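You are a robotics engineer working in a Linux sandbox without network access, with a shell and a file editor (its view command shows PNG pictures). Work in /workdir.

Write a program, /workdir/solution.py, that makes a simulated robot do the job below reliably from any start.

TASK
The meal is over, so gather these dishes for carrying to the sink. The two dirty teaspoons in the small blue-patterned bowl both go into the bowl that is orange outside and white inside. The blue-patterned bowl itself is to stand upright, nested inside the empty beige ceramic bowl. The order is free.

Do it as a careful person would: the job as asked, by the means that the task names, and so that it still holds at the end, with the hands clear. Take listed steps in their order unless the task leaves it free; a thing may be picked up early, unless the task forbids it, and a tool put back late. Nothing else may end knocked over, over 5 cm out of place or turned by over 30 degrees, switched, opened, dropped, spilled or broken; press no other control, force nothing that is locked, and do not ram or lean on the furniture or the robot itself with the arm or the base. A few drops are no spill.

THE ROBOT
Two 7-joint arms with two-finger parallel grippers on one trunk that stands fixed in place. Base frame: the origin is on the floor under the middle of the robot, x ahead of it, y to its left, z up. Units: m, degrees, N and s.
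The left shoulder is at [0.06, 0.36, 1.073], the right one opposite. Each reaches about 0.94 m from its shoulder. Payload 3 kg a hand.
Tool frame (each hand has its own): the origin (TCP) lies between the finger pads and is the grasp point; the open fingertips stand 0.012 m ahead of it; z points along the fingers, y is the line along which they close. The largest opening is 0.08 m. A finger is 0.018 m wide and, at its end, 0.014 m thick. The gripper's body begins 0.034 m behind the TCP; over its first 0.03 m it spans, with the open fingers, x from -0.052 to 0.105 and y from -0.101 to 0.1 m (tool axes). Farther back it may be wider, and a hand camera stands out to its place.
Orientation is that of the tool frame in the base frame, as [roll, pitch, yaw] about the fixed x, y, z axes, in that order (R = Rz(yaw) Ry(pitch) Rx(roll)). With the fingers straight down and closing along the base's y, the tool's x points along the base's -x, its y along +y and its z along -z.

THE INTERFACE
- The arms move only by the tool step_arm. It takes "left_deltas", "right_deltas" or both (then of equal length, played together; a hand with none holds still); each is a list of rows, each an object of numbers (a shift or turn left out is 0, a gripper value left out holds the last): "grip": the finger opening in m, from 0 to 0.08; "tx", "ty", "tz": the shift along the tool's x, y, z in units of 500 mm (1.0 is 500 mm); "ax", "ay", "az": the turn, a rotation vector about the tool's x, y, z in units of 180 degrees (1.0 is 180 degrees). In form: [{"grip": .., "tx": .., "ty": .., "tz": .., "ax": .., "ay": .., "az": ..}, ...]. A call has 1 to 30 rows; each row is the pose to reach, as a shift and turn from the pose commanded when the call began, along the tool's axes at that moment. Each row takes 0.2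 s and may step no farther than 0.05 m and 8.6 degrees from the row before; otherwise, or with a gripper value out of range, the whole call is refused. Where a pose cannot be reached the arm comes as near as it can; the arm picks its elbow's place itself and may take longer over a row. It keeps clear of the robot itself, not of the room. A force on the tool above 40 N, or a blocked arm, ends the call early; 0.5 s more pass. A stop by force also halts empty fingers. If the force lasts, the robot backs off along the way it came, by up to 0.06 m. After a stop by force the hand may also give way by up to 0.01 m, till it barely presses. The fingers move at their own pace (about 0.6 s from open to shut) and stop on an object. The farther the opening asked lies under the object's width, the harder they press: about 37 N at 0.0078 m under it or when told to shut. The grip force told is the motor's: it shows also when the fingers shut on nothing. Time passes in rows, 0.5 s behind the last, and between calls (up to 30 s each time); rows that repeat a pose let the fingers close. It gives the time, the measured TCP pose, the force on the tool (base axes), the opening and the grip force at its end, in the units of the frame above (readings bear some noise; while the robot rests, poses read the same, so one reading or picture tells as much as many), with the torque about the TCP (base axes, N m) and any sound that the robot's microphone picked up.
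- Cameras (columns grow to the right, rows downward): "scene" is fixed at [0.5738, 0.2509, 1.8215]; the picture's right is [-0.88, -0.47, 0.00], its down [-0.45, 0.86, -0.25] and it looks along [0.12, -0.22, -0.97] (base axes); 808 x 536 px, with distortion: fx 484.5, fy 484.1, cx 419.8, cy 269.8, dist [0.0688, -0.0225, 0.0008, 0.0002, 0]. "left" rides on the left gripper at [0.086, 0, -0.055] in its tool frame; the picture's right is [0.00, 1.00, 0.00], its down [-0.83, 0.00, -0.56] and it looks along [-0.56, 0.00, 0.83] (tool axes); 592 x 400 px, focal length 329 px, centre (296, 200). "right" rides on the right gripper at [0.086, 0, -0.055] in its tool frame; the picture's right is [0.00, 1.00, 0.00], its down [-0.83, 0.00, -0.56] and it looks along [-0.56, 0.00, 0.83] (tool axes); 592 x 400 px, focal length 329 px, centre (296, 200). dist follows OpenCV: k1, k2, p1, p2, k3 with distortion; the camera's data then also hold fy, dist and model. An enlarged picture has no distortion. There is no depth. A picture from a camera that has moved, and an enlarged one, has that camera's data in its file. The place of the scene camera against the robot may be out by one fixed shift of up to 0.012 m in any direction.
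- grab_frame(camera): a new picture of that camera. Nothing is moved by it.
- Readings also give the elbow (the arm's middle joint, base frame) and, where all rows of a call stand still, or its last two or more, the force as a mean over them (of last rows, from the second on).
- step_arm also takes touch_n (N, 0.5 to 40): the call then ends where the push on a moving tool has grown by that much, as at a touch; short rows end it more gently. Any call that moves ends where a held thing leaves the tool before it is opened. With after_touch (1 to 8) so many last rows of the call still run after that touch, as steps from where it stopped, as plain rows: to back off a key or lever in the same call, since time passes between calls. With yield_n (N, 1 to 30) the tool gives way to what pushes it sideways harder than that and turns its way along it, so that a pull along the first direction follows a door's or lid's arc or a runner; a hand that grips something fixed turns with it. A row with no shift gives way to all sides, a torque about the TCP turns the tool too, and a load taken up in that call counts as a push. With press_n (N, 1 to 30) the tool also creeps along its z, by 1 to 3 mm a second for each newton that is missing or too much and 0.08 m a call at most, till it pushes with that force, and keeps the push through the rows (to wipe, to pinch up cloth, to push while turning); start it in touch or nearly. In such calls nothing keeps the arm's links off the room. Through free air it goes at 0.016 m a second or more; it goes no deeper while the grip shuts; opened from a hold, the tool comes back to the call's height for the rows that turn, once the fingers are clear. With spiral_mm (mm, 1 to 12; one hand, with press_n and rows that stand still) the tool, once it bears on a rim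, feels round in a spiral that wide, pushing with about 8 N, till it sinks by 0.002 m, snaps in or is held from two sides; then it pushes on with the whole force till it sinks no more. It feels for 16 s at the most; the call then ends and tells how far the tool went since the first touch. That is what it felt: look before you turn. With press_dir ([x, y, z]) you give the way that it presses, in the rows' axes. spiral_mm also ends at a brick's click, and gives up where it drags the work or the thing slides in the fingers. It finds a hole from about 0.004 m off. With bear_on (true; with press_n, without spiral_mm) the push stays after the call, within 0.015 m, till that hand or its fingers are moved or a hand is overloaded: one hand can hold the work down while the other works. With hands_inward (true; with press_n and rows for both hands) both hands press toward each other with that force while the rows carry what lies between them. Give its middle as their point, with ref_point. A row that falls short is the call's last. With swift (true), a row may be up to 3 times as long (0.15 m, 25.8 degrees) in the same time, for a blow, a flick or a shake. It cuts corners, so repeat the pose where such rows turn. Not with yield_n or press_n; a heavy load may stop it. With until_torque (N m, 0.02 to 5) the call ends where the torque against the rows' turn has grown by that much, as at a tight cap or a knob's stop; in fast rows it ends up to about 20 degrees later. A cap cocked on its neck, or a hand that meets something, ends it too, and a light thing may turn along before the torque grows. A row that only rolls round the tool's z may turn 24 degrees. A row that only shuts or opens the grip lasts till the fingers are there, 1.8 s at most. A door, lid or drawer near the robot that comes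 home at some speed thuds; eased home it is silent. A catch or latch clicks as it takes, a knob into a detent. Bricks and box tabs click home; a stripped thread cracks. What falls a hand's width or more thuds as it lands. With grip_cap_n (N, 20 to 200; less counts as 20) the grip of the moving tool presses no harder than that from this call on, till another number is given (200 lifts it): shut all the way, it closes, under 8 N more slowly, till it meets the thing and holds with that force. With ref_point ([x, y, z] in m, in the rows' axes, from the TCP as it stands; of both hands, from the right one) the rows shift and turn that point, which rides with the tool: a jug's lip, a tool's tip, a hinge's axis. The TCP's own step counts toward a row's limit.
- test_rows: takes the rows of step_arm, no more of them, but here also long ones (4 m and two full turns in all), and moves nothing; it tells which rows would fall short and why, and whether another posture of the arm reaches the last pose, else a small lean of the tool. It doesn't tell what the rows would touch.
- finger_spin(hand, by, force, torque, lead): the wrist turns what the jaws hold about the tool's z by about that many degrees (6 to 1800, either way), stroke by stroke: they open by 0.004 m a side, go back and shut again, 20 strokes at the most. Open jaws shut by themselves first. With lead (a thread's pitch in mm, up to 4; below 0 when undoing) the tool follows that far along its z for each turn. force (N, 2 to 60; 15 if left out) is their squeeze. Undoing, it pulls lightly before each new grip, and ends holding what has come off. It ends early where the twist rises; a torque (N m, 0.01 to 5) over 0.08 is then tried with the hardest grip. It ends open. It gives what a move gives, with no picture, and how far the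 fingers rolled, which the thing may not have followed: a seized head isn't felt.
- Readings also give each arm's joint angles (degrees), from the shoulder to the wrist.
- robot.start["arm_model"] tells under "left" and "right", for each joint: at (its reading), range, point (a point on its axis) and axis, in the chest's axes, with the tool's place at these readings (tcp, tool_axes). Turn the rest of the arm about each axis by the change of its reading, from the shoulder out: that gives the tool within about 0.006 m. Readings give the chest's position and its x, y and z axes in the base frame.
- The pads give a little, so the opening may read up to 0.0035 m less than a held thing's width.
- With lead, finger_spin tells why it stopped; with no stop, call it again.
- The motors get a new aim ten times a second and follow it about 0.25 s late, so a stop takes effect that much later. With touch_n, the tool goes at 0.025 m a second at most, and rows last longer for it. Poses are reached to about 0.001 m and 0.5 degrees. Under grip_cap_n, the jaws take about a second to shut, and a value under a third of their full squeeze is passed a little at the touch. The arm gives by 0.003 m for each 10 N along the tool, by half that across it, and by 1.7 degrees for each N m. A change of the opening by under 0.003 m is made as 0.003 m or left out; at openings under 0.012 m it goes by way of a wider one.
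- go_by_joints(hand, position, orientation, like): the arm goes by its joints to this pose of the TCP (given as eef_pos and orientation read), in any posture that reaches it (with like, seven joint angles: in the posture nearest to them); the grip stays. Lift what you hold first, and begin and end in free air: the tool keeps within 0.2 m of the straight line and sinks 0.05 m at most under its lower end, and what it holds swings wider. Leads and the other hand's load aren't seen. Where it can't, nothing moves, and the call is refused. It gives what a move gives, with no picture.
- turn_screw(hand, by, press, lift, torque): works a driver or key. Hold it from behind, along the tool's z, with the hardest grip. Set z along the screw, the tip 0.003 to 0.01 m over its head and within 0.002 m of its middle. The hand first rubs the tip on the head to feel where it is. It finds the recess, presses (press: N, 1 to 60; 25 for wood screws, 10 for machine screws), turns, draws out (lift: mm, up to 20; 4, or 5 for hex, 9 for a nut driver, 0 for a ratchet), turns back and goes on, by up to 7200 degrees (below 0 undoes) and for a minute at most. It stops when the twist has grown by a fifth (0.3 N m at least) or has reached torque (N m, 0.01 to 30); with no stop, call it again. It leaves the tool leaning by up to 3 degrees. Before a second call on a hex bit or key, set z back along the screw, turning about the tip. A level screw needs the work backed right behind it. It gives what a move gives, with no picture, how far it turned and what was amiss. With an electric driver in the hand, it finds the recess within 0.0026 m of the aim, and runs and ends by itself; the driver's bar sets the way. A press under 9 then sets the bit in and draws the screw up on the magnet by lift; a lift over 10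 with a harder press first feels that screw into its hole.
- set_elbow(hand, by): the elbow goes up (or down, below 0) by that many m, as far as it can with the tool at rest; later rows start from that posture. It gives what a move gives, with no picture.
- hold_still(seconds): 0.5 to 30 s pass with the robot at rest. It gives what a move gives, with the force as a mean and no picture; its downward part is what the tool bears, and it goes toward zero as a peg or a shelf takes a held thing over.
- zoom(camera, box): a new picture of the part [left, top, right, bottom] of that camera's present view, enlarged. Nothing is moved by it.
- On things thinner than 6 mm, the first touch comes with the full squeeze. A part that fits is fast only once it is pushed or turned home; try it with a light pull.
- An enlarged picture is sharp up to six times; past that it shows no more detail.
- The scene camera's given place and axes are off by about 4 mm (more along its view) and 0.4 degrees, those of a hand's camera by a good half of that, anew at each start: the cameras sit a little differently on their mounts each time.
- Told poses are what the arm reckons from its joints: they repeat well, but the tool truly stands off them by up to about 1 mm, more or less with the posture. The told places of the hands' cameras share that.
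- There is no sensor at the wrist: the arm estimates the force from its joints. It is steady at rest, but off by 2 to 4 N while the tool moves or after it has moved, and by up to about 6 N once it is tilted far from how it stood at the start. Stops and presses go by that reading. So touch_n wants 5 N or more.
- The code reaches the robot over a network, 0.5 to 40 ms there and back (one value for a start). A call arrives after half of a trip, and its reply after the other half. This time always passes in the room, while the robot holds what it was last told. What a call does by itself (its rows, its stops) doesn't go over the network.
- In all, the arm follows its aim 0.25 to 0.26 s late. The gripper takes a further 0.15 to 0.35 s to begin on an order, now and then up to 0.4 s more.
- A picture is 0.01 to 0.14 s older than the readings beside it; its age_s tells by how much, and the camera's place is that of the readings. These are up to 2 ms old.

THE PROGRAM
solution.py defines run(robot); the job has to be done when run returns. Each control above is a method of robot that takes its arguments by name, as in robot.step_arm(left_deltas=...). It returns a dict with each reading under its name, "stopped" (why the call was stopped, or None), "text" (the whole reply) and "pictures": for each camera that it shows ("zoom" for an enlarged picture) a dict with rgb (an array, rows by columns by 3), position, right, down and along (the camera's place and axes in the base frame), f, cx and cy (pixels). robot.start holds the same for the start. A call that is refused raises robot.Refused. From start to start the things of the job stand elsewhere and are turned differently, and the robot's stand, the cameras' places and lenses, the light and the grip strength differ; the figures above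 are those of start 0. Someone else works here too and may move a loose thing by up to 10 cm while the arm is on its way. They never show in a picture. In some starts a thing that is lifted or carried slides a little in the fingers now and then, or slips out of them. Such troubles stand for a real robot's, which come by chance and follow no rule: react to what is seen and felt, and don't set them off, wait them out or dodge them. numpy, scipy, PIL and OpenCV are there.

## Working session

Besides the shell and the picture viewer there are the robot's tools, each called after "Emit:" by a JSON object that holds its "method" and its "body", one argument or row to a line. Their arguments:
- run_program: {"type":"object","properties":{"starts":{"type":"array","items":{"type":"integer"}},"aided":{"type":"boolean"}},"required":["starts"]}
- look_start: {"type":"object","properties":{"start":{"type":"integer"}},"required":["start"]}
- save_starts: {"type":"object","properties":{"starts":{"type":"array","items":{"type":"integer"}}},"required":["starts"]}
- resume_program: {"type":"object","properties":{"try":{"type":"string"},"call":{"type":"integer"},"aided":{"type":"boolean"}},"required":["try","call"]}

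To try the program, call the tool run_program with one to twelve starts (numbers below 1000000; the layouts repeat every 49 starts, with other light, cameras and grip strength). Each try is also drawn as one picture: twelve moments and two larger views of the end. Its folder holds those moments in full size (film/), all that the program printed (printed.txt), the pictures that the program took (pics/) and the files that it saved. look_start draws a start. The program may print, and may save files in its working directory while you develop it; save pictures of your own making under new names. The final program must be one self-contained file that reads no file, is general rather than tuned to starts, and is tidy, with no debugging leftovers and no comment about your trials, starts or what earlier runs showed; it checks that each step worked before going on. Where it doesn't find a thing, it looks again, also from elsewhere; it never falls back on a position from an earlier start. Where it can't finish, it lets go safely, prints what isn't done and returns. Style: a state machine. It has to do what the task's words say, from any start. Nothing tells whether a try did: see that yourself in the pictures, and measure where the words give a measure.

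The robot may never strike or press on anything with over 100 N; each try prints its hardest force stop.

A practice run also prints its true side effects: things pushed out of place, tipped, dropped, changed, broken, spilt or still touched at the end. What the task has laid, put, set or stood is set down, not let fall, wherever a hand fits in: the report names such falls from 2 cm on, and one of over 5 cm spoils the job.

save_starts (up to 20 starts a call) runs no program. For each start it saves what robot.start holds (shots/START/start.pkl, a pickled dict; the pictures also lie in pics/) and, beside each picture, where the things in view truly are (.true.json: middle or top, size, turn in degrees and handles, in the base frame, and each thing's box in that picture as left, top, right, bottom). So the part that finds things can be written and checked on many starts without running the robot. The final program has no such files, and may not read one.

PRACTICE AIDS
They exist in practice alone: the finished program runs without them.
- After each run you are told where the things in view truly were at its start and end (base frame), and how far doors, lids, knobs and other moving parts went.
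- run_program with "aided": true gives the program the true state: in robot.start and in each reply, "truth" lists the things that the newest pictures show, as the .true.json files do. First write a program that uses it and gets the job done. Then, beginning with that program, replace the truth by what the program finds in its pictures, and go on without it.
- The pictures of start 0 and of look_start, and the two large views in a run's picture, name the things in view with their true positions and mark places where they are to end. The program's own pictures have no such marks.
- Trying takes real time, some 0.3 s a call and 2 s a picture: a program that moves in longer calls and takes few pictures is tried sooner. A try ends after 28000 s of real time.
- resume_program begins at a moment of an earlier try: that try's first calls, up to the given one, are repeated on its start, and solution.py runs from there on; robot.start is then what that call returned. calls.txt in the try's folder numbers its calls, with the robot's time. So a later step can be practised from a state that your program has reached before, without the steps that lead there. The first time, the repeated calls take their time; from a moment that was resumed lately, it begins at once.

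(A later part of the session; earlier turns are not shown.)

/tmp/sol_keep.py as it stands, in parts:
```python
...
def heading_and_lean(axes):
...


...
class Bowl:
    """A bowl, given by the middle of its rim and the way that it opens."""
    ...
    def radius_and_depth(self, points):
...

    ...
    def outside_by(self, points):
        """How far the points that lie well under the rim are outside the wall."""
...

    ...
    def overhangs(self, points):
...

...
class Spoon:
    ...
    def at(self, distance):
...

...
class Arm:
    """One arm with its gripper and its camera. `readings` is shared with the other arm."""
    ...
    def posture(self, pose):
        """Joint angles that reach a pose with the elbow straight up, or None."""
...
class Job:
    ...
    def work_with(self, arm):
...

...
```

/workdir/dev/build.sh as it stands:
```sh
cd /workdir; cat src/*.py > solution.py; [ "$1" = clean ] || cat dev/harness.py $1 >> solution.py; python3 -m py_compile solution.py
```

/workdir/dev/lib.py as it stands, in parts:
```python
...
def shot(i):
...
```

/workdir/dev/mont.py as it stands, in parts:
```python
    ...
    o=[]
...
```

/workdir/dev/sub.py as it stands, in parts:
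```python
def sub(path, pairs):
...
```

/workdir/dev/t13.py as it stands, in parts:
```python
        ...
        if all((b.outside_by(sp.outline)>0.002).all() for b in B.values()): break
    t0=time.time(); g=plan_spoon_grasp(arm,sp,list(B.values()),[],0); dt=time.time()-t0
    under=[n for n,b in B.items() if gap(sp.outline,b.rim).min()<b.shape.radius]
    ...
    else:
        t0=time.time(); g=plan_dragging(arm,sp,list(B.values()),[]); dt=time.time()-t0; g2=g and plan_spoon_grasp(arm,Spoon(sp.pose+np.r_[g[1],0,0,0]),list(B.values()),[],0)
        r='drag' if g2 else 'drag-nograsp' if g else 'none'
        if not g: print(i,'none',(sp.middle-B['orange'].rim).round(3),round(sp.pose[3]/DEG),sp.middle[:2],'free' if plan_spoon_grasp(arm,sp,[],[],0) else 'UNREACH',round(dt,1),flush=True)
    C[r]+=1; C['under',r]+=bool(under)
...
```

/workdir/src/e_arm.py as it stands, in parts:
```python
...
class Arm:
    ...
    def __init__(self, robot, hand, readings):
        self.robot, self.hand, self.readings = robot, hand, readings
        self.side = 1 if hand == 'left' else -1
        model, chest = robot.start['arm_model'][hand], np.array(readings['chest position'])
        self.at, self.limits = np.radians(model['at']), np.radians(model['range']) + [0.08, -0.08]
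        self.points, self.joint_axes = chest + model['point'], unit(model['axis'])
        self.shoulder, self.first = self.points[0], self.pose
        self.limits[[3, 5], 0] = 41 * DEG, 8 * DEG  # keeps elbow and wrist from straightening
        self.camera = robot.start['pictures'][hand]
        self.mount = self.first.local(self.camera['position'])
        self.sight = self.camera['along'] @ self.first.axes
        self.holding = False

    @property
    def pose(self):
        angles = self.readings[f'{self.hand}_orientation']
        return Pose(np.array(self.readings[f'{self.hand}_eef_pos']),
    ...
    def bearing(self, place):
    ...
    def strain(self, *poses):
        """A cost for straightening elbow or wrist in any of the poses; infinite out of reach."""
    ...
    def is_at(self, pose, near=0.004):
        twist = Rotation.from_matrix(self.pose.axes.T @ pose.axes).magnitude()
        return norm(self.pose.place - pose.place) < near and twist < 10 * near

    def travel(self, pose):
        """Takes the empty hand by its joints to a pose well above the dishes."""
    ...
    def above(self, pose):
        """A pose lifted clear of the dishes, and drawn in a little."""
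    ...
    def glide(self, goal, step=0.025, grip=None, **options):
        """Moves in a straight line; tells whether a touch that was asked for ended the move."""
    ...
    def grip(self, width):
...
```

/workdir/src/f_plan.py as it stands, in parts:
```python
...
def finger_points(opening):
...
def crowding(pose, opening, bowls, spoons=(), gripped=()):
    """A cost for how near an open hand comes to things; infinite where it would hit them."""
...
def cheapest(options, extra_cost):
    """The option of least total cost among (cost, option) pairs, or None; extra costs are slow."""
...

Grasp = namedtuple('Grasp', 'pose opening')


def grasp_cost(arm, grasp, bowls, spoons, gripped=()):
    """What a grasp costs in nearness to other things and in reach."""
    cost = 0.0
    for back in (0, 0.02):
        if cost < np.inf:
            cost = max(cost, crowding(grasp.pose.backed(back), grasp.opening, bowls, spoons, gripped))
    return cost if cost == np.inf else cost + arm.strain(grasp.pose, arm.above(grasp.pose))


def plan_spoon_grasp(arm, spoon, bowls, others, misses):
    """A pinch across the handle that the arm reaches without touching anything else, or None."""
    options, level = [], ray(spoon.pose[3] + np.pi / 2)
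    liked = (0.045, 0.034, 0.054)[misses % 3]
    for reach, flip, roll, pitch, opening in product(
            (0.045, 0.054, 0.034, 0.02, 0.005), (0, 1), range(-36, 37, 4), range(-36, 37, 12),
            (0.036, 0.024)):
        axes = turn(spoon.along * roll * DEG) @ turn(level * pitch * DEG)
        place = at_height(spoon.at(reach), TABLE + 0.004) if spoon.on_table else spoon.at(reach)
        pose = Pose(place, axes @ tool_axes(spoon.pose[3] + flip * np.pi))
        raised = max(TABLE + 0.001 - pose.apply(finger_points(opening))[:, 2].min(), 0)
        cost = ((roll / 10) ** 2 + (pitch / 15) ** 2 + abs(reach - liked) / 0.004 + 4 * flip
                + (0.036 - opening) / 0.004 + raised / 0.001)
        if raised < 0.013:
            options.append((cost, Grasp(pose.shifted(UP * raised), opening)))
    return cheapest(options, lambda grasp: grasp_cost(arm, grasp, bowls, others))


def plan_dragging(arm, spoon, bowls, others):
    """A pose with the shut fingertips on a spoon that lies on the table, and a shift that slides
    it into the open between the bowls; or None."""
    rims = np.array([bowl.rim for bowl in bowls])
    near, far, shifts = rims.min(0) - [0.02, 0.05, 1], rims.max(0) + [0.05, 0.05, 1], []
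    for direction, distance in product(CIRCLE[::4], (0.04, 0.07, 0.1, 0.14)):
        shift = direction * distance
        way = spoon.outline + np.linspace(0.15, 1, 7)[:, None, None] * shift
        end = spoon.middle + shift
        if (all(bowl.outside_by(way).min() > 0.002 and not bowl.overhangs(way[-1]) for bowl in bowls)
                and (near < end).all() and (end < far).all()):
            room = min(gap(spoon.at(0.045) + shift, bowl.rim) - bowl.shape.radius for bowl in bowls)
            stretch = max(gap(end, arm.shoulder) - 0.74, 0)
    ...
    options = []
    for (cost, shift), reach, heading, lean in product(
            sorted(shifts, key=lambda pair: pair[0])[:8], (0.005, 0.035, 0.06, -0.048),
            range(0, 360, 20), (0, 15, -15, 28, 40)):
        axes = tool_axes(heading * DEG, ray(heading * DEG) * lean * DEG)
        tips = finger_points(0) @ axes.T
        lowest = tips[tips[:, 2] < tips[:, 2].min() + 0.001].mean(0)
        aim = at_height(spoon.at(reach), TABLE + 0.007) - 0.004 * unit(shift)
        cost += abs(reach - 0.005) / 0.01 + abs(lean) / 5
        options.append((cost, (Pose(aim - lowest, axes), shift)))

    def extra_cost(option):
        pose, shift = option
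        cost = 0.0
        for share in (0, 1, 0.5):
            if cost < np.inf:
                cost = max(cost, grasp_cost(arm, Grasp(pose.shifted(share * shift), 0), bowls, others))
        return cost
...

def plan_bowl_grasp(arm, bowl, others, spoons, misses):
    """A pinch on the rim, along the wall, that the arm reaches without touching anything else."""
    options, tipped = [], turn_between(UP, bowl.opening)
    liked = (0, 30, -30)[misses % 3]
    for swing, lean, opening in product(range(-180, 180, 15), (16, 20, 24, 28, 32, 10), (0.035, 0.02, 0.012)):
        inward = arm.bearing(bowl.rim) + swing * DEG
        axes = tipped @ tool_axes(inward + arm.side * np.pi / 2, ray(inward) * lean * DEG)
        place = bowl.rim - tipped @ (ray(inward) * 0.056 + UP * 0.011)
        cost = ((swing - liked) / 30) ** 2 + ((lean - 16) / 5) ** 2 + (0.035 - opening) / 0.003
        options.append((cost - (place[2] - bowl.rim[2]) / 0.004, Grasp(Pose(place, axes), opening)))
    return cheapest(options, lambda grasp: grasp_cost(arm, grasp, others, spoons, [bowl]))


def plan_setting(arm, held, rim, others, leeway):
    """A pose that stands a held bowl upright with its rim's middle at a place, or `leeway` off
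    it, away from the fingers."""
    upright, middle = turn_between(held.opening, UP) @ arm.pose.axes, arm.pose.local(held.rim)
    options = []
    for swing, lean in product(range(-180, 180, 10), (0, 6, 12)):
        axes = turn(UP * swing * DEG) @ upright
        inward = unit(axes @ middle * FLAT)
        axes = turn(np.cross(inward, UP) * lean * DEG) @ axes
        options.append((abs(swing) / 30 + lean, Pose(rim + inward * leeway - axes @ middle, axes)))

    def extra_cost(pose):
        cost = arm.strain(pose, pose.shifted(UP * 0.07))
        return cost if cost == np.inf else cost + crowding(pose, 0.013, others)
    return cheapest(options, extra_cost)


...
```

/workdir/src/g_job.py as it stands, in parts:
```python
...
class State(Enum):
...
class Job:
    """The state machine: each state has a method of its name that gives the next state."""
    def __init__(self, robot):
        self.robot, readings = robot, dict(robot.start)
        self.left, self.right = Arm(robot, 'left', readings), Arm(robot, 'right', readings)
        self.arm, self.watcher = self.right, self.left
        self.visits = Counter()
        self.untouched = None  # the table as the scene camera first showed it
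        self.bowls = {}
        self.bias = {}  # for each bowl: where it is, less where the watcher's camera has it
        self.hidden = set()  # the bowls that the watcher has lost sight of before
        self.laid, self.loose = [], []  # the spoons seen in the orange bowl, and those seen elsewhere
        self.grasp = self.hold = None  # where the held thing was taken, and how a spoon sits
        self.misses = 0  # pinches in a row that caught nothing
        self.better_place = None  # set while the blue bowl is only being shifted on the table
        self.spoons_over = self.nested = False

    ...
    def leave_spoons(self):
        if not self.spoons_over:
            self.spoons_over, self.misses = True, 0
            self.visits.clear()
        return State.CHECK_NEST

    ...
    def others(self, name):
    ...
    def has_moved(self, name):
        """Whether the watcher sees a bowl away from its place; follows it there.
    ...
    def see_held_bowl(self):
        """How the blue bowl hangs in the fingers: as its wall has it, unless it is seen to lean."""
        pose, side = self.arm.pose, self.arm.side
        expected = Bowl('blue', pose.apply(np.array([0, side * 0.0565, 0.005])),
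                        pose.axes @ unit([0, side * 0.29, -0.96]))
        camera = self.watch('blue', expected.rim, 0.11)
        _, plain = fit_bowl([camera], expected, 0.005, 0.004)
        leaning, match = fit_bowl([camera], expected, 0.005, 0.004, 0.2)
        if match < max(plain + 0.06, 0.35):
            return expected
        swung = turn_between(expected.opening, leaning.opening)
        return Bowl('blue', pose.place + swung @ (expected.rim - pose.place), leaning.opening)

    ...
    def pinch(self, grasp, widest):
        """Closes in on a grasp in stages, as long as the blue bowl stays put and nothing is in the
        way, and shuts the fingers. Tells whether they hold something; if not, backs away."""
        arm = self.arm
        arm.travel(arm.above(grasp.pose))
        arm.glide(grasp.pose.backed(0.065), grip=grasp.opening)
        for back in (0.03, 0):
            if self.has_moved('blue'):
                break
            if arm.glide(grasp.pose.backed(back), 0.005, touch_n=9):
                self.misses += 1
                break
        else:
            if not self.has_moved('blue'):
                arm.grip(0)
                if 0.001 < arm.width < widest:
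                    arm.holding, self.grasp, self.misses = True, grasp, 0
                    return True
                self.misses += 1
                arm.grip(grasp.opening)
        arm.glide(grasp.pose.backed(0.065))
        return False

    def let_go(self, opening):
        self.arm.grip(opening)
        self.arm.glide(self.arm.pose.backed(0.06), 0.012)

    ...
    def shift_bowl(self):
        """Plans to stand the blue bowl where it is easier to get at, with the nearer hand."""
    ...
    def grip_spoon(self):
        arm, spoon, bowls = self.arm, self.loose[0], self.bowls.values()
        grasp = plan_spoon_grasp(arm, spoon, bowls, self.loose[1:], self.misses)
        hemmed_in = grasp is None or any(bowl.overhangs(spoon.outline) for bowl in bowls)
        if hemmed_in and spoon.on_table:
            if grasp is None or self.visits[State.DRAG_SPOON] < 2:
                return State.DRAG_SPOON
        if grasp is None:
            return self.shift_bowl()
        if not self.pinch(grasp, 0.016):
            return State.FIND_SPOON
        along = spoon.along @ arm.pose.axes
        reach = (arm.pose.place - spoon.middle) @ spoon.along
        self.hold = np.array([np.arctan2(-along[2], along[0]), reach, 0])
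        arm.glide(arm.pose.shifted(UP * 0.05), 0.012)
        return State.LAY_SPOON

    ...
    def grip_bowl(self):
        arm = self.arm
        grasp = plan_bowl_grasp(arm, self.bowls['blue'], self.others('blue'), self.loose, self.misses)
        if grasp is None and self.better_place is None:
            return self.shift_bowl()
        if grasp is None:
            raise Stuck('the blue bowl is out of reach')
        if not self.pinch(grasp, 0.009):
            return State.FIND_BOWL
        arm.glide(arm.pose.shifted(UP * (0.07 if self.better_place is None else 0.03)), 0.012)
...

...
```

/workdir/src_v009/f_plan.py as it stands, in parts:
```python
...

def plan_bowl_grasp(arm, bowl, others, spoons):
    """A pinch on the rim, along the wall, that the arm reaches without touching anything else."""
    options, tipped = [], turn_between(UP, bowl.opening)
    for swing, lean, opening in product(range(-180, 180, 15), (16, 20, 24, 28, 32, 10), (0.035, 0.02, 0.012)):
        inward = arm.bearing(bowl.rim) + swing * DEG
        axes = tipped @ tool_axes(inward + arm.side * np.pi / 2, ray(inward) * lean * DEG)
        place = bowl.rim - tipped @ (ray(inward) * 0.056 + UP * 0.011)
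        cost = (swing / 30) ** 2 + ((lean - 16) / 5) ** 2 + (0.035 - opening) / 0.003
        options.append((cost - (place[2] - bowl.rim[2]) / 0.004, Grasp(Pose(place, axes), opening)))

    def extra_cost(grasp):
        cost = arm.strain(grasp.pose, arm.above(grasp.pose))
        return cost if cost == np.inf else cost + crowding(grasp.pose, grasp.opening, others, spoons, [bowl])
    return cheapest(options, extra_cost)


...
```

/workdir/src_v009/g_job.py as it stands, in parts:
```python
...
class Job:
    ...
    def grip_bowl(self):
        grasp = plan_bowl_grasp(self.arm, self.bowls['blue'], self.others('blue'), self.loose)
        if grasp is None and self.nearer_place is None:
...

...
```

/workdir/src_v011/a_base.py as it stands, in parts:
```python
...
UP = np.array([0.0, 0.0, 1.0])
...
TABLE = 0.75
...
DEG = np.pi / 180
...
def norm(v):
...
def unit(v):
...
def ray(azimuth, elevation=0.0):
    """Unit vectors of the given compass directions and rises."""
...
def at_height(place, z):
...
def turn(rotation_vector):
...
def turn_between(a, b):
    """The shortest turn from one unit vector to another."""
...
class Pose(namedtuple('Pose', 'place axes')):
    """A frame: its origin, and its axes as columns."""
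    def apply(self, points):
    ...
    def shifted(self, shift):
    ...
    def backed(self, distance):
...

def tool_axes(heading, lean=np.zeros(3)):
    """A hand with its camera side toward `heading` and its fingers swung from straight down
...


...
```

View /workdir/dev/v.png

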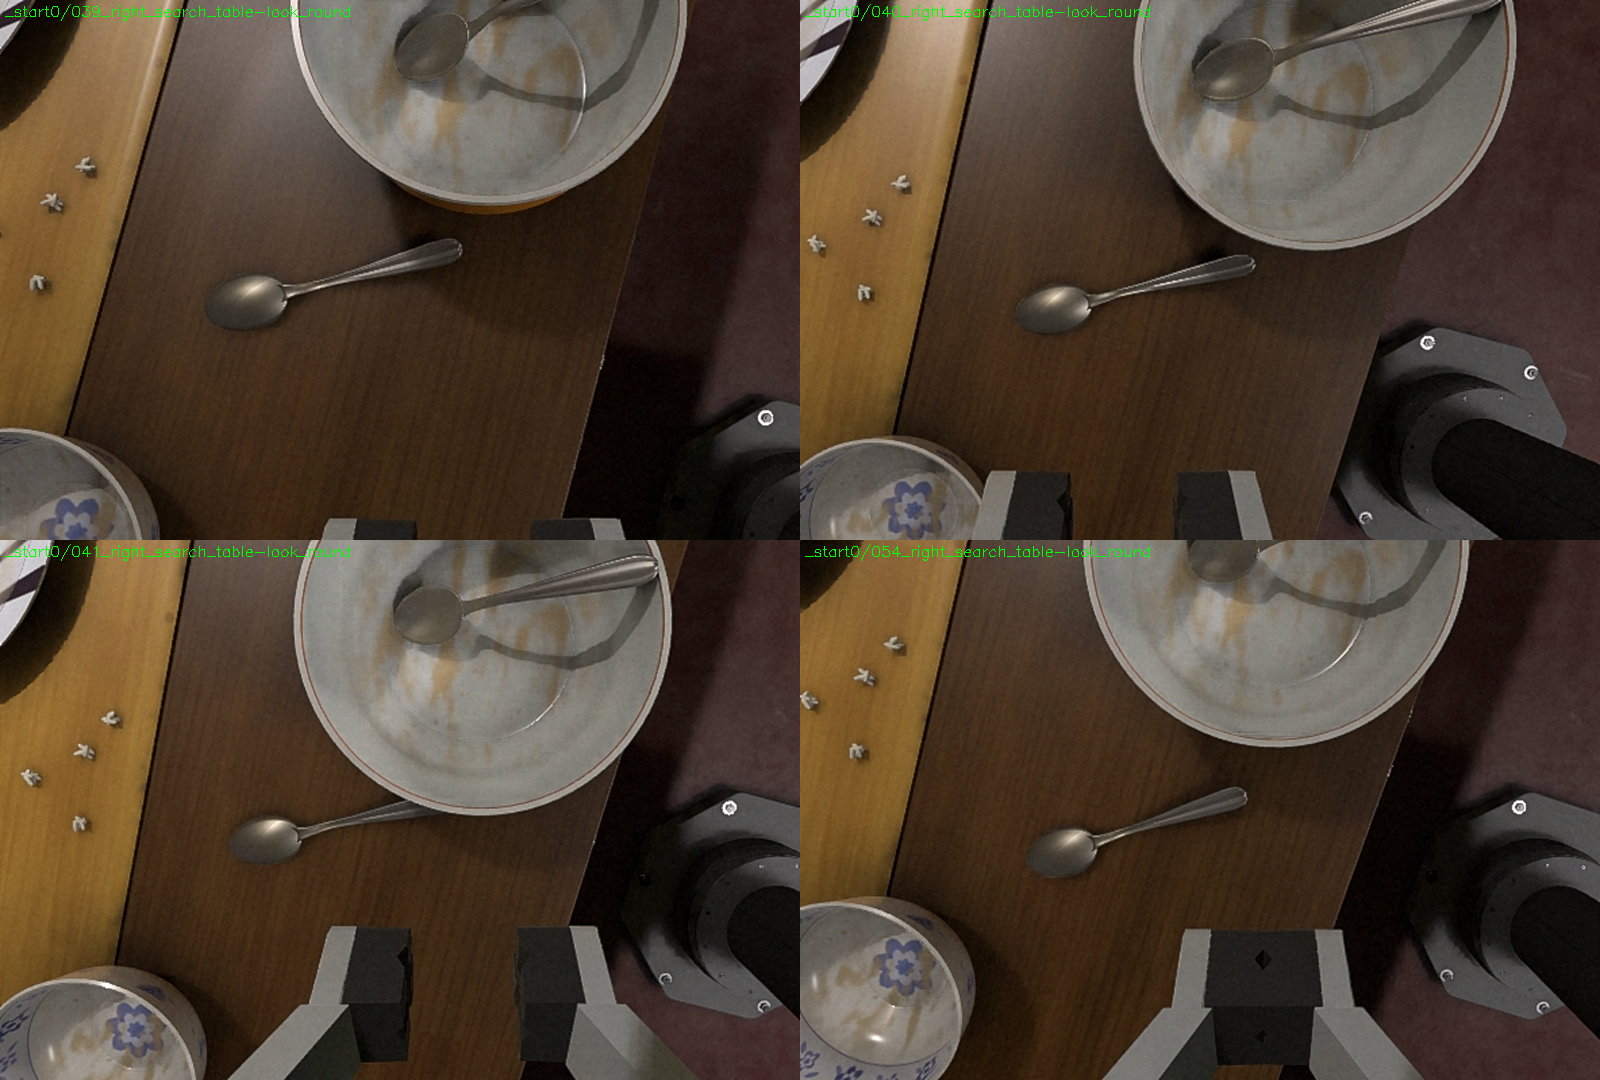

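```bash
cd /workdir && cat > /tmp/e.py <<'E'
exec(open('dev/sub.py').read())
sub('src/f_plan.py',[
(("def grasp_cost","def plan_dragging"),'''def grasp_cost(arm, grasp, bowls, spoons, gripped=()):
    """What a grasp costs in nearness to other things, in reach, and in likeness to failed ones."""
    pose, cost = grasp.pose, 0.0
    for back in (0, 0.02):
        if cost < np.inf:
            cost = max(cost, crowding(pose.backed(back), grasp.opening, bowls, spoons, gripped))
    if cost < np.inf:
        cost += arm.strain(pose, pose.backed(APPROACH), arm.above(pose))
    for failed in arm.failed:
        unlike = norm(pose.place - failed.place) / 0.008 + angle_between(pose, failed) / (20 * DEG)
        cost += 20 * np.exp(-unlike ** 2)
    return cost


def plan_spoon_grasp(arm, spoon, bowls, others):
    """A pinch across the handle that the arm reaches without touching anything else, or None.

    A spoon on the table may be pinched askew, where it has room to swing into line.
    """
    options, level = [], ray(spoon.pose[3] + np.pi / 2)
    for reach, skew in product((0.045, 0.054, 0.034, 0.02, 0.005), (0, 16, -16, 32, -32)):
        place = at_height(spoon.at(reach), TABLE + 0.004) if spoon.on_table else spoon.at(reach)
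        swing = turn(UP * skew * DEG)
        swung = place + (spoon.outline - place) @ swing.T
        if skew and not (spoon.on_table and all(b.outside_by(swung).min() > 0 for b in bowls)):
            continue
        for flip, roll, pitch, opening in product(
                (0, 1), range(-36, 37, 4), range(-36, 37, 12), (0.036,) if skew else (0.036, 0.024)):
            axes = swing @ turn(spoon.along * roll * DEG) @ turn(level * pitch * DEG)
            pose = Pose(place, axes @ tool_axes(spoon.pose[3] + flip * np.pi))
            raised = max(TABLE + 0.001 - pose.apply(finger_points(opening))[:, 2].min(), 0)
            cost = ((roll / 10) ** 2 + (pitch / 15) ** 2 + (skew / 11) ** 2 + 4 * flip
                    + abs(reach - 0.045) / 0.004 + (0.036 - opening) / 0.004 + raised / 0.001)
            if raised < 0.013:
                options.append((cost, Grasp(pose.shifted(UP * raised), opening)))
    return cheapest(options, lambda grasp: grasp_cost(arm, grasp, bowls, others))


'''),
("Grasp = namedtuple('Grasp', 'pose opening')\n","Grasp = namedtuple('Grasp', 'pose opening')\nAPPROACH = 0.065  # a grasp is closed in on from this far back along the fingers\n"),
("        cost += abs(reach - 0.005) / 0.01 + abs(lean) / 5\n","        cost += abs(reach - 0.005) / 0.01 + 8 * (reach < 0) + abs(lean) / 5\n"),
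(("def plan_bowl_grasp","def plan_setting"),'''def plan_bowl_grasp(arm, bowl, others, spoons):
    """A pinch on the rim, along the wall, that the arm reaches without touching anything else."""
    options, tipped = [], turn_between(UP, bowl.opening)
    for swing, lean, depth, opening in product(
            range(-180, 180, 15), (16, 20, 24, 28, 32, 38, 10), (0.011, 0.004, -0.002), (0.035, 0.02, 0.012)):
        inward = arm.bearing(bowl.rim) + swing * DEG
        axes = tipped @ tool_axes(inward + arm.side * np.pi / 2, ray(inward) * lean * DEG)
        place = bowl.rim - tipped @ (ray(inward) * (0.0595 - 0.32 * depth) + UP * depth)
        cost = ((swing / 30) ** 2 + ((lean - 16) / 5) ** 2 + (0.035 - opening) / 0.003
                + (0.011 - depth) / 0.0005 - (place[2] + depth - bowl.rim[2]) / 0.004)
        options.append((cost, Grasp(Pose(place, axes), opening)))
    return cheapest(options, lambda grasp: grasp_cost(arm, grasp, others, spoons, [bowl]))


'''),
])
sub('src/a_base.py',[
("def tool_axes(heading",'''def angle_between(one, other):
    return Rotation.from_matrix(one.axes.T @ other.axes).magnitude()


def tool_axes(heading'''),
])
sub('src/e_arm.py',[
("        twist = Rotation.from_matrix(self.pose.axes.T @ pose.axes).magnitude()\n        return norm(self.pose.place - pose.place) < near and twist < 10 * near",
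 "        return norm(self.pose.place - pose.place) < near and angle_between(self.pose, pose) < 10 * near"),
("41 * DEG, 8 * DEG","41 * DEG, 5 * DEG"),
("        self.holding = False\n\n    @property\n    def pose","        self.holding = False\n        self.failed = []  # the poses of grasps that came to nothing\n\n    @property\n    def pose"),
])
sub('src/g_job.py',[
("        self.misses = 0  # pinches in a row that caught nothing\n",""),
("            self.spoons_over, self.misses = True, 0\n","            self.spoons_over = True\n"),
(("        arm = self.arm\n        arm.travel(arm.above(grasp.pose))","    def let_go"),'''        arm = self.arm
        arm.failed.append(grasp.pose)
        arm.travel(arm.above(grasp.pose))
        arm.glide(grasp.pose.backed(APPROACH), grip=grasp.opening)
        if not any(self.has_moved('blue') or arm.glide(grasp.pose.backed(back), 0.005, touch_n=9)
                   for back in (0.03, 0)) and not self.has_moved('blue'):
            arm.grip(0)
            if 0.001 < arm.width < widest:
                arm.failed.pop()
                arm.holding, self.grasp = True, grasp
                return True
            arm.grip(grasp.opening)
        arm.glide(grasp.pose.backed(APPROACH))
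        return False

'''),
(("        arm, spoon, bowls = self.arm, self.loose[0]","        if not self.pinch(grasp, 0.016)"),'''        arm, bowls = self.arm, self.bowls.values()
        for _ in self.loose:
            spoon, grasp = self.loose[0], plan_spoon_grasp(arm, self.loose[0], bowls, self.loose[1:])
            if grasp is None:
                self.loose.reverse()
            else:
                break
        if grasp is None:
            return State.DRAG_SPOON if self.loose[0].on_table else self.shift_bowl()
        tucked = spoon.on_table and any(bowl.overhangs(spoon.outline) for bowl in bowls)
        if tucked and self.visits[State.DRAG_SPOON] < 2:
            return State.DRAG_SPOON
'''),
("self.others('blue'), self.loose, self.misses)","self.others('blue'), self.loose)"),
("""        pose, side = self.arm.pose, self.arm.side
        expected = Bowl('blue', pose.apply(np.array([0, side * 0.0565, 0.005])),
                        pose.axes @ unit([0, side * 0.29, -0.96]))
""","""        pose, side = self.arm.pose, self.arm.side
        _, depth = self.bowls['blue'].radius_and_depth(self.grasp.pose.place)
        expected = Bowl('blue', pose.apply(np.array([0, side * 0.0565, 0.016 - depth])),
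                        pose.axes @ unit([0, side * 0.29, -0.96]))
"""),
])
sub('dev/t13.py',[("list(B.values()),[],0)","list(B.values()),[])"),("sp,[],[],0)","sp,[],[])")])
E
python3 /tmp/e.py && sh dev/build.sh dev/scen_drop.py && grep -n "misses" src/*.py; (python3 dev/t13.py 1 60 & python3 dev/t13.py 2 60; wait)
```

```text
7 none [ 0.117  0.275 -0.068] 22 [ 0.8128 -0.1544] free 1.9
23 none [ 0.06   0.141 -0.068] -102 [ 0.7455 -0.0458] free 1.7
17 none [ 0.059  0.112 -0.068] 37 [ 0.7469 -0.0955] free 1.6
23 none [ 0.103  0.084 -0.068] -142 [ 0.7886 -0.1033] free 1.6
24 none [ 0.059  0.074 -0.068] -25 [ 0.7134 -0.3858] free 1.5
29 none [ 0.076  0.116 -0.068] 1 [ 0.7956 -0.1397] free 1.7
1 none [ 0.068  0.062 -0.068] -78 [ 0.8137 -0.2081] free 1.3
2 none [ 0.005  0.101 -0.068] 25 [ 0.7761 -0.2042] free 1.6
23 none [ 0.071  0.036 -0.068] -85 [ 0.7566 -0.1505] free 1.7
17 none [ 0.102  0.029 -0.068] 121 [ 0.7901 -0.1784] free 1.7
17 none [ 0.092 -0.017 -0.068] 80 [ 0.7795 -0.2242] free 1.6
18 none [ 0.07   0.079 -0.068] 167 [ 0.7281 -0.2065] free 1.6
16 none [ 0.075  0.119 -0.068] 27 [ 0.6652 -0.1835] free 1.7
18 none [ 0.156  0.168 -0.068] -161 [ 0.8141 -0.1177] free 2.2
27 none [ 0.167  0.165 -0.068] -1 [ 0.8186 -0.1671] free 2.2
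29 none [ 0.193  0.139 -0.068] 57 [ 0.9127 -0.1167] UNREACH 3.2
23 none [ 0.101  0.174 -0.068] 51 [ 0.7865 -0.0131] free 2.0
Counter({'drag': 21, 'skew': 18, ('under', 'drag'): 12, 'square': 11, 'none': 9, ('under', 'none'): 7, 'drag-nograsp': 1, ('under', 'drag-nograsp'): 1, ('under', 'square'): 0, ('under', 'skew'): 0})
23 none [ 0.149  0.062 -0.068] -47 [ 0.8348 -0.1246] free 2.6
Counter({'drag': 22, ('under', 'drag'): 18, 'skew': 15, 'square': 12, 'none': 9, ('under', 'none'): 4, 'drag-nograsp': 2, ('under', 'drag-nograsp'): 0, ('under', 'square'): 0, ('under', 'skew'): 0})
```

```bash
cd /workdir && grep -B3 "MOVED" runs/0{07,08,09,10,11,12}*/log.txt | grep "TRUE-MOVE\|MOVED" | cut -c1-150; cat > /tmp/q.py <<'E'
exec(open('/workdir/dev/lib.py').read())
import types
s,t=shot(23); robot=types.SimpleNamespace(start=s); A=[Arm(robot,h,dict(s)) for h in ('left','right')]
for arm in A:
  for d in (0.88,0.9,0.92,0.93,0.94,0.945,0.95,0.955,0.96):
    b=Bowl('blue',at_height(arm.shoulder+ray(-arm.side*20*DEG)*d,TABLE+0.053)); t0=time.time()
    g=plan_bowl_grasp(arm,b,[],[])
    print(arm.hand,d,b.rim,g and (g.pose.place,round(norm(heading_and_lean(g.pose.axes)[1])/DEG),g.opening,(arm.posture(g.pose)/DEG).round()),round(time.time()-t0,1),flush=True)
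E
python3 /tmp/q.py
```

```text
runs/007_start11/log.txt:   MOVED blue [0.851, -0.113, 0.786] 11 t 110.6
runs/007_start11/log.txt:   MOVED blue [0.85, -0.113, 0.857] 11 t 112.4
runs/007_start11/log.txt:   MOVED blue [0.722, 0.057, 0.846] 1 t 115.2
runs/007_start11/log.txt:   MOVED blue [0.723, 0.059, 0.798] 2 t 116.8
runs/007_start11/log.txt:   MOVED blue [0.724, 0.059, 0.784] 1 t 118.8
runs/007_start14/log.txt:   MOVED blue [0.859, -0.012, 0.776] 0 t 98.1
runs/007_start14/log.txt:   MOVED blue [0.857, -0.009, 0.842] 1 t 127.2
runs/007_start14/log.txt:   MOVED blue [0.734, 0.248, 0.845] 0 t 130.8
runs/007_start14/log.txt:   MOVED blue [0.735, 0.245, 0.799] 0 t 132.5
runs/007_start14/log.txt:   MOVED blue [0.735, 0.245, 0.783] 0 t 134.5
runs/007_start15/log.txt:   MOVED blue [0.747, -0.06, 0.842] 3 t 98.2
runs/007_start15/log.txt:   MOVED blue [0.575, 0.25, 0.843] 3 t 102.4
runs/007_start15/log.txt:   MOVED blue [0.576, 0.25, 0.799] 3 t 104.0
runs/007_start15/log.txt:   MOVED blue [0.577, 0.251, 0.785] 3 t 105.8
runs/007_start17/log.txt:   MOVED blue [0.847, -0.061, 0.843] 2 t 98.1
runs/007_start17/log.txt:   MOVED blue [0.743, 0.273, 0.844] 1 t 102.2
runs/007_start17/log.txt:   MOVED blue [0.746, 0.275, 0.799] 1 t 103.8
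runs/007_start17/log.txt:   MOVED blue [0.746, 0.274, 0.784] 1 t 105.7
runs/007_start18/log.txt:   MOVED blue [0.797, -0.062, 0.844] 1 t 100.0
runs/007_start18/log.txt:   MOVED blue [0.634, 0.077, 0.846] 1 t 102.8
runs/007_start18/log.txt:   MOVED blue [0.636, 0.076, 0.8] 0 t 104.4
runs/007_start18/log.txt:   MOVED blue [0.637, 0.076, 0.783] 0 t 106.4
runs/007_start19/log.txt:   MOVED blue [0.747, -0.011, 0.842] 1 t 102.3
runs/007_start19/log.txt:   MOVED blue [0.614, 0.233, 0.847] 1 t 105.7
runs/007_start19/log.txt:   MOVED blue [0.618, 0.235, 0.798] 1 t 107.5
runs/007_start19/log.txt:   MOVED blue [0.618, 0.235, 0.784] 1 t 109.1
runs/007_start20/log.txt:   MOVED blue [0.849, -0.113, 0.783] 8 t 95.6
runs/007_start20/log.txt:   MOVED blue [0.811, -0.094, 0.777] 1 t 97.3
runs/007_start20/log.txt:   MOVED blue [0.818, -0.027, 0.776] 0 t 105.6
runs/007_start20/log.txt:   MOVED blue [0.819, -0.014, 0.776] 0 t 108.9
runs/007_start20/log.txt:   MOVED blue [0.816, -0.015, 0.842] 2 t 117.2
runs/007_start20/log.txt:   MOVED blue [0.704, 0.222, 0.846] 0 t 120.5
runs/007_start20/log.txt:   MOVED blue [0.706, 0.222, 0.797] 1 t 122.1
runs/007_start20/log.txt:   MOVED blue [0.706, 0.222, 0.784] 0 t 123.9
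runs/007_start21/log.txt:   MOVED blue [0.746, -0.061, 0.842] 2 t 99.6
runs/007_start21/log.txt:   MOVED blue [0.606, 0.234, 0.846] 1 t 103.6
runs/007_start21/log.txt:   MOVED blue [0.611, 0.234, 0.799] 1 t 105.2
runs/007_start21/log.txt:   MOVED blue [0.612, 0.234, 0.784] 1 t 107.2
runs/007_start22/log.txt:   MOVED blue [0.746, -0.062, 0.841] 2 t 113.5
runs/007_start22/log.txt:   MOVED blue [0.624, 0.298, 0.846] 1 t 117.8
runs/007_start22/log.txt:   MOVED blue [0.627, 0.299, 0.8] 2 t 119.4
runs/007_start22/log.txt:   MOVED blue [0.627, 0.3, 0.784] 1 t 121.3
runs/007_start5/log.txt:   MOVED blue [0.796, -0.061, 0.841] 1 t 99.8
runs/007_start5/log.txt:   MOVED blue [0.68, 0.236, 0.845] 1 t 103.6
runs/007_start5/log.txt:   MOVED blue [0.683, 0.238, 0.798] 1 t 105.2
runs/007_start5/log.txt:   MOVED blue [0.684, 0.238, 0.784] 1 t 107.0
runs/010_start20/log.txt-   TRUE-MOVE blue [0.877, -0.046, 0.776] 0
runs/010_start20/log.txt:    [59] has_moved blue MOVED [0.6993 0.0518 0.803 ] err 203 m 0.06 0.43 0.27 0.12
runs/012_start23/log.txt-   TRUE-MOVE blue [0.945, 0.005, 0.776] 0
runs/012_start23/log.txt:    [43] has_moved blue MOVED [0.9464 0.0046 0.803 ] err 1 m 0.12 0.56 0.22 0.20
left 0.88 [0.8867 0.0589 0.803 ] (array([0.8341, 0.0781, 0.792 ]), 16, 0.035, array([ 20.,  66.,   0.,  60.,   0.,  38., -90.])) 0.1
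left 0.9 [0.9055 0.0521 0.803 ] (array([0.8529, 0.0712, 0.792 ]), 16, 0.035, array([ 20.,  74.,   0.,  45.,   0.,  45., -90.])) 0.1
left 0.92 [0.9243 0.0452 0.803 ] (array([0.8717, 0.0644, 0.792 ]), 24, 0.035, array([ 20.,  76.,   0.,  45.,   0.,  35., -90.])) 0.2
left 0.93 [0.9337 0.0418 0.803 ] (array([0.8811, 0.061 , 0.792 ]), 28, 0.035, array([ 20.,  78.,   0.,  43.,   0.,  31., -90.])) 0.3
left 0.94 [0.9431 0.0384 0.803 ] (array([0.8884, 0.0583, 0.799 ]), 32, 0.035, array([ 20.,  78.,   0.,  43.,   0.,  27., -90.])) 1.4
left 0.945 [0.9478 0.0367 0.803 ] (array([0.8913, 0.0573, 0.805 ]), 32, 0.035, array([ 20.,  79.,   0.,  41.,   0.,  28., -90.])) 2.5
left 0.95 [0.9525 0.035  0.803 ] (array([0.896 , 0.0555, 0.805 ]), 38, 0.035, array([ 20.,  79.,   0.,  45.,   0.,  19., -90.])) 3.4
left 0.955 [0.9572 0.0333 0.803 ] None 4.4
left 0.96 [0.9619 0.0316 0.803 ] None 4.4
right 0.88 [ 0.8867 -0.0591  0.803 ] (array([ 0.8341, -0.0783,  0.792 ]), 16, 0.035, array([ 20.,  66.,   0.,  59.,  -0.,  38., -90.])) 0.1
right 0.9 [ 0.9055 -0.0523  0.803 ] (array([ 0.8529, -0.0714,  0.792 ]), 16, 0.035, array([ 20.,  74.,   0.,  45.,  -0.,  45., -90.])) 0.1
right 0.92 [ 0.9243 -0.0454  0.803 ] (array([ 0.8717, -0.0646,  0.792 ]), 24, 0.035, array([ 20.,  76.,   0.,  44.,  -0.,  35., -90.])) 0.2
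right 0.93 [ 0.9337 -0.042   0.803 ] (array([ 0.8811, -0.0612,  0.792 ]), 28, 0.035, array([ 20.,  78.,   0.,  42.,  -0.,  31., -90.])) 0.2
right 0.94 [ 0.9431 -0.0386  0.803 ] (array([ 0.8884, -0.0585,  0.799 ]), 32, 0.035, array([ 20.,  78.,   0.,  43.,  -0.,  27., -90.])) 1.3
right 0.945 [ 0.9478 -0.0369  0.803 ] (array([ 0.8913, -0.0575,  0.805 ]), 32, 0.035, array([ 20.,  79.,   0.,  41.,  -0.,  28., -90.])) 2.3
right 0.95 [ 0.9525 -0.0352  0.803 ] (array([ 0.896 , -0.0557,  0.805 ]), 38, 0.035, array([ 20.,  79.,   0.,  45.,  -0.,  19., -90.])) 3.1
right 0.955 [ 0.9572 -0.0335  0.803 ] None 3.8
right 0.96 [ 0.9619 -0.0318  0.803 ] None 3.5
```

```bash
cd /workdir && grep -c "TRUE-MOVE" runs/009_start23/log.txt; grep "TRUE-MOVE" runs/009_start{23,14,20}/log.txt | head -20; cat > /tmp/e.py <<'E'
exec(open('dev/sub.py').read())
sub('src/f_plan.py',[
(("def plan_bowl_grasp","def plan_setting"),'''def plan_bowl_grasp(arm, bowl, others, spoons):
    """A pinch on the rim, along the wall, that the arm reaches without touching anything else.

    At the end of its reach the hand stays short of the rim, opens wider and draws the bowl in.
    """
    options, tipped = [], turn_between(UP, bowl.opening)
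    for swing, lean, (short, opening) in product(
            range(-180, 180, 15), (16, 20, 24, 28, 32, 10),
            ((0, 0.035), (0, 0.02), (0, 0.012), (0.008, 0.045), (0.016, 0.058), (0.025, 0.07))):
        inward = arm.bearing(bowl.rim) + swing * DEG
        axes = tipped @ tool_axes(inward + arm.side * np.pi / 2, ray(inward) * lean * DEG)
        place = bowl.rim - tipped @ (ray(inward) * (0.056 + short) + UP * 0.011)
        cost = ((swing / 30) ** 2 + ((lean - 16) / 5) ** 2 + abs(opening - 0.035) / 0.003
                + short / 0.002 - (place[2] - bowl.rim[2]) / 0.004)
        options.append((cost, Grasp(Pose(place, axes), opening)))
    return cheapest(options, lambda grasp: grasp_cost(arm, grasp, others, spoons, [bowl]))


'''),
])
sub('src/g_job.py',[
("        _, depth = self.bowls['blue'].radius_and_depth(self.grasp.pose.place)\n",""),
("0.016 - depth","0.005"),
(("        for _ in self.loose:","        if grasp is None:\n            return State.DRAG"),'''        grasp = plan_spoon_grasp(arm, self.loose[0], bowls, self.loose[1:])
        if grasp is None and len(self.loose) > 1:
            self.loose.reverse()
            grasp = plan_spoon_grasp(arm, self.loose[0], bowls, self.loose[1:])
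        spoon = self.loose[0]
'''),
("State.DRAG_SPOON if self.loose[0].on_table","State.DRAG_SPOON if spoon.on_table"),
])
E
python3 /tmp/e.py; python3 /tmp/q.py; cat > dev/scen_bowl.py <<'E'
def scenario():
    Job.count_spoons = lambda self: self.leave_spoons()
E
sh dev/build.sh dev/scen_bowl.py
```

```text
5
runs/009_start23/log.txt:   TRUE-MOVE blue [0.849, -0.01, 0.846] 1
runs/009_start23/log.txt:   TRUE-MOVE blue [0.715, 0.192, 0.847] 1
runs/009_start23/log.txt:   TRUE-MOVE blue [0.715, 0.193, 0.805] 1
runs/009_start23/log.txt:   TRUE-MOVE blue [0.713, 0.195, 0.783] 0
runs/009_start23/log.txt:   TRUE-MOVE cream [0.713, 0.198, 0.776] 0
runs/009_start20/log.txt:   TRUE-MOVE orange [0.793, -0.428, 0.788] 0
runs/009_start20/log.txt:   TRUE-MOVE blue [0.853, -0.114, 0.806] 2
runs/009_start20/log.txt:   TRUE-MOVE blue [0.76, -0.054, 0.776] 0
runs/009_start20/log.txt:   TRUE-MOVE blue [0.719, -0.089, 0.776] 0
runs/009_start20/log.txt:   TRUE-MOVE blue [0.708, -0.099, 0.776] 0
runs/009_start20/log.txt:   TRUE-MOVE blue [0.708, -0.095, 0.84] 1
runs/009_start20/log.txt:   TRUE-MOVE blue [0.705, 0.218, 0.842] 1
runs/009_start20/log.txt:   TRUE-MOVE blue [0.706, 0.219, 0.799] 1
runs/009_start20/log.txt:   TRUE-MOVE blue [0.706, 0.219, 0.783] 0
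left 0.88 [0.8867 0.0589 0.803 ] (array([0.8341, 0.0781, 0.792 ]), 16, 0.035, array([ 20.,  66.,   0.,  60.,   0.,  38., -90.])) 0.1
left 0.9 [0.9055 0.0521 0.803 ] (array([0.8529, 0.0712, 0.792 ]), 16, 0.035, array([ 20.,  74.,   0.,  45.,   0.,  45., -90.])) 0.1
left 0.92 [0.9243 0.0452 0.803 ] (array([0.8717, 0.0644, 0.792 ]), 24, 0.035, array([ 20.,  76.,   0.,  45.,   0.,  35., -90.])) 0.1
left 0.93 [0.9337 0.0418 0.803 ] (array([0.8811, 0.061 , 0.792 ]), 28, 0.035, array([ 20.,  78.,   0.,  43.,   0.,  31., -90.])) 0.2
left 0.94 [0.9431 0.0384 0.803 ] (array([0.8794, 0.044 , 0.792 ]), 32, 0.045, array([ 22.,  79.,   0.,  42., -18.,  29., -60.])) 1.0
left 0.945 [0.9478 0.0367 0.803 ] (array([0.8877, 0.0586, 0.792 ]), 32, 0.045, array([ 20.,  79.,   0.,  42.,   0.,  26., -90.])) 1.0
left 0.95 [0.9525 0.035  0.803 ] (array([0.8849, 0.0596, 0.792 ]), 32, 0.058, array([ 20.,  78.,   0.,  45.,   0.,  25., -90.])) 1.5
left 0.955 [0.9572 0.0333 0.803 ] (array([0.8811, 0.061 , 0.792 ]), 28, 0.07, array([ 20.,  78.,   0.,  43.,   0.,  31., -90.])) 1.8
left 0.96 [0.9619 0.0316 0.803 ] (array([0.8858, 0.0593, 0.792 ]), 32, 0.07, array([ 20.,  78.,   0.,  45.,   0.,  25., -90.])) 2.0
right 0.88 [ 0.8867 -0.0591  0.803 ] (array([ 0.8341, -0.0783,  0.792 ]), 16, 0.035, array([ 20.,  66.,   0.,  59.,  -0.,  38., -90.])) 0.1
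right 0.9 [ 0.9055 -0.0523  0.803 ] (array([ 0.8529, -0.0714,  0.792 ]), 16, 0.035, array([ 20.,  74.,   0.,  45.,  -0.,  45., -90.])) 0.1
right 0.92 [ 0.9243 -0.0454  0.803 ] (array([ 0.8717, -0.0646,  0.792 ]), 24, 0.035, array([ 20.,  76.,   0.,  44.,  -0.,  35., -90.])) 0.1
right 0.93 [ 0.9337 -0.042   0.803 ] (array([ 0.8811, -0.0612,  0.792 ]), 28, 0.035, array([ 20.,  78.,   0.,  42.,  -0.,  31., -90.])) 0.2
right 0.94 [ 0.9431 -0.0386  0.803 ] (array([ 0.8794, -0.0442,  0.792 ]), 32, 0.045, array([ 22.,  79.,   0.,  42., -18.,  30., -60.])) 0.9
right 0.945 [ 0.9478 -0.0369  0.803 ] (array([ 0.8877, -0.0588,  0.792 ]), 32, 0.045, array([ 20.,  79.,   0.,  42.,  -0.,  26., -90.])) 1.0
right 0.95 [ 0.9525 -0.0352  0.803 ] (array([ 0.8849, -0.0598,  0.792 ]), 32, 0.058, array([ 20.,  78.,   0.,  45.,  -0.,  25., -90.])) 1.4
right 0.955 [ 0.9572 -0.0335  0.803 ] (array([ 0.8811, -0.0612,  0.792 ]), 28, 0.07, array([ 20.,  78.,   0.,  42.,  -0.,  31., -90.])) 1.7
right 0.96 [ 0.9619 -0.0318  0.803 ] (array([ 0.8858, -0.0595,  0.792 ]), 32, 0.07, array([ 20.,  78.,   0.,  44.,  -0.,  26., -90.])) 2.0
```

```bash
cd /workdir && cat > dev/scen_far.py <<'E'
def scenario():
    def count(self):
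        self.leave_spoons()
        d = 0.945 + 0.015 * (abs(_S.start['left_eef_pos'][0]) * 1e3 % 1)
        self.better_place = np.array([0.06 + np.sqrt(d * d - 0.44 ** 2), -0.08, 0.803]); print('TEST far', d)
        self.work_with(self.right)
        return State.FIND_BOWL
    Job.count_spoons = count
    orig = Job.spoons_astray
    Job.spoons_astray = lambda self, *a: []
E
sh dev/build.sh dev/scen_far.py
```

```text
(no output)
```

Emit:
{"method": "run_program", "body": {
  "starts": [23,17,11,20],
  "aided": true
}}

```text
start 23: the program ran to its end; ended at 88 s after 73 calls; force stops 0; side effects: none; picture: runs/014_start23/film.png
truly, at the start (base frame, m): dirty teaspoon middle [0.866, -0.042, 0.79], turned -64.0 degrees; orange bowl middle [0.686, -0.187, 0.788], turned -93.0 degrees; dirty teaspoon middle [0.835, -0.041, 0.79], turned -104.0 degrees; blue pattern bowl middle [0.85, -0.01, 0.776], turned -90.0 degrees; cream bowl middle [0.716, 0.193, 0.776], turned 1.0 degrees; rice crumb middle [0.9, -0.198, 0.753], turned 50.0 degrees
truly, at the end (base frame, m): dirty teaspoon middle [0.699, 0.16, 0.796], turned -118.0 degrees; orange bowl middle [0.686, -0.187, 0.788], turned -93.0 degrees; dirty teaspoon middle [0.684, 0.182, 0.798], turned -151.0 degrees; blue pattern bowl middle [0.721, 0.187, 0.783], turned -131.0 degrees; cream bowl middle [0.716, 0.193, 0.776], turned 1.0 degrees
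TEST far 0.9539999999999994
Not done: 0 of the 2 teaspoons seen in the orange bowl.
real 225 robot 88.2 pics 31

start 17: the program ran to its end; ended at 75 s after 62 calls; force stops 0; side effects: none; picture: runs/014_start17/film.png
truly, at the start (base frame, m): dirty teaspoon middle [0.866, -0.092, 0.79], turned -64.0 degrees; orange bowl middle [0.688, -0.207, 0.788], turned -97.0 degrees; dirty teaspoon middle [0.835, -0.091, 0.79], turned -104.0 degrees; blue pattern bowl middle [0.85, -0.06, 0.776], turned -90.0 degrees; cream bowl middle [0.74, 0.277, 0.776], turned -137.0 degrees; rice crumb middle [0.9, -0.248, 0.753], turned 50.0 degrees; rice crumb middle [0.912, -0.226, 0.753], turned -90.0 degrees; rice crumb middle [0.907, -0.182, 0.753], turned 120.0 degrees
truly, at the end (base frame, m): dirty teaspoon middle [0.738, 0.24, 0.796], turned -97.0 degrees; orange bowl middle [0.688, -0.207, 0.788], turned -97.0 degrees; dirty teaspoon middle [0.713, 0.255, 0.797], turned -135.0 degrees; blue pattern bowl middle [0.742, 0.274, 0.783], turned -122.0 degrees; cream bowl middle [0.739, 0.279, 0.776], turned -136.0 degrees
TEST far 0.9585000000000005
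In GRIP_BOWL, the blue bowl is out of sight.
Not done: 0 of the 2 teaspoons seen in the orange bowl.
real 166 robot 74.9 pics 29

start 11: the program ran to its end; ended at 80 s after 66 calls; force stops 0; side effects: none; picture: runs/014_start11/film.png
truly, at the start (base frame, m): dirty teaspoon middle [0.866, -0.142, 0.79], turned -64.0 degrees; orange bowl middle [0.711, -0.415, 0.788], turned 84.0 degrees; dirty teaspoon middle [0.835, -0.141, 0.79], turned -104.0 degrees; blue pattern bowl middle [0.85, -0.11, 0.776], turned -90.0 degrees; cream bowl middle [0.718, 0.06, 0.776], turned 87.0 degrees
truly, at the end (base frame, m): dirty teaspoon middle [0.742, 0.029, 0.798], turned -62.0 degrees; orange bowl middle [0.711, -0.415, 0.788], turned 84.0 degrees; dirty teaspoon middle [0.718, 0.028, 0.797], turned -84.0 degrees; blue pattern bowl middle [0.723, 0.063, 0.783], turned -59.0 degrees; cream bowl middle [0.716, 0.059, 0.776], turned 87.0 degrees
TEST far 0.9509999999999996
In GRIP_BOWL, the blue bowl is out of sight.
Not done: 0 of the 2 teaspoons seen in the orange bowl.
real 181 robot 79.3 pics 31

start 20: the program ran to its end; ended at 78 s after 66 calls; force stops 0; side effects: none; picture: runs/014_start20/film.png
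truly, at the start (base frame, m): dirty teaspoon middle [0.866, -0.142, 0.79], turned -64.0 degrees; orange bowl middle [0.785, -0.43, 0.788], turned -102.0 degrees; dirty teaspoon middle [0.835, -0.141, 0.79], turned -104.0 degrees; blue pattern bowl middle [0.85, -0.11, 0.776], turned -90.0 degrees; cream bowl middle [0.7, 0.224, 0.776], turned 151.0 degrees
truly, at the end (base frame, m): dirty teaspoon middle [0.685, 0.187, 0.796], turned -111.0 degrees; orange bowl middle [0.785, -0.43, 0.788], turned -102.0 degrees; dirty teaspoon middle [0.669, 0.206, 0.798], turned -142.0 degrees; blue pattern bowl middle [0.702, 0.218, 0.783], turned -124.0 degrees; cream bowl middle [0.7, 0.225, 0.776], turned 152.0 degrees
TEST far 0.9465000000000003
In GRIP_BOWL, the blue bowl is out of sight.
Not done: 0 of the 2 teaspoons seen in the orange bowl.
real 174 robot 77.3 pics 31
```

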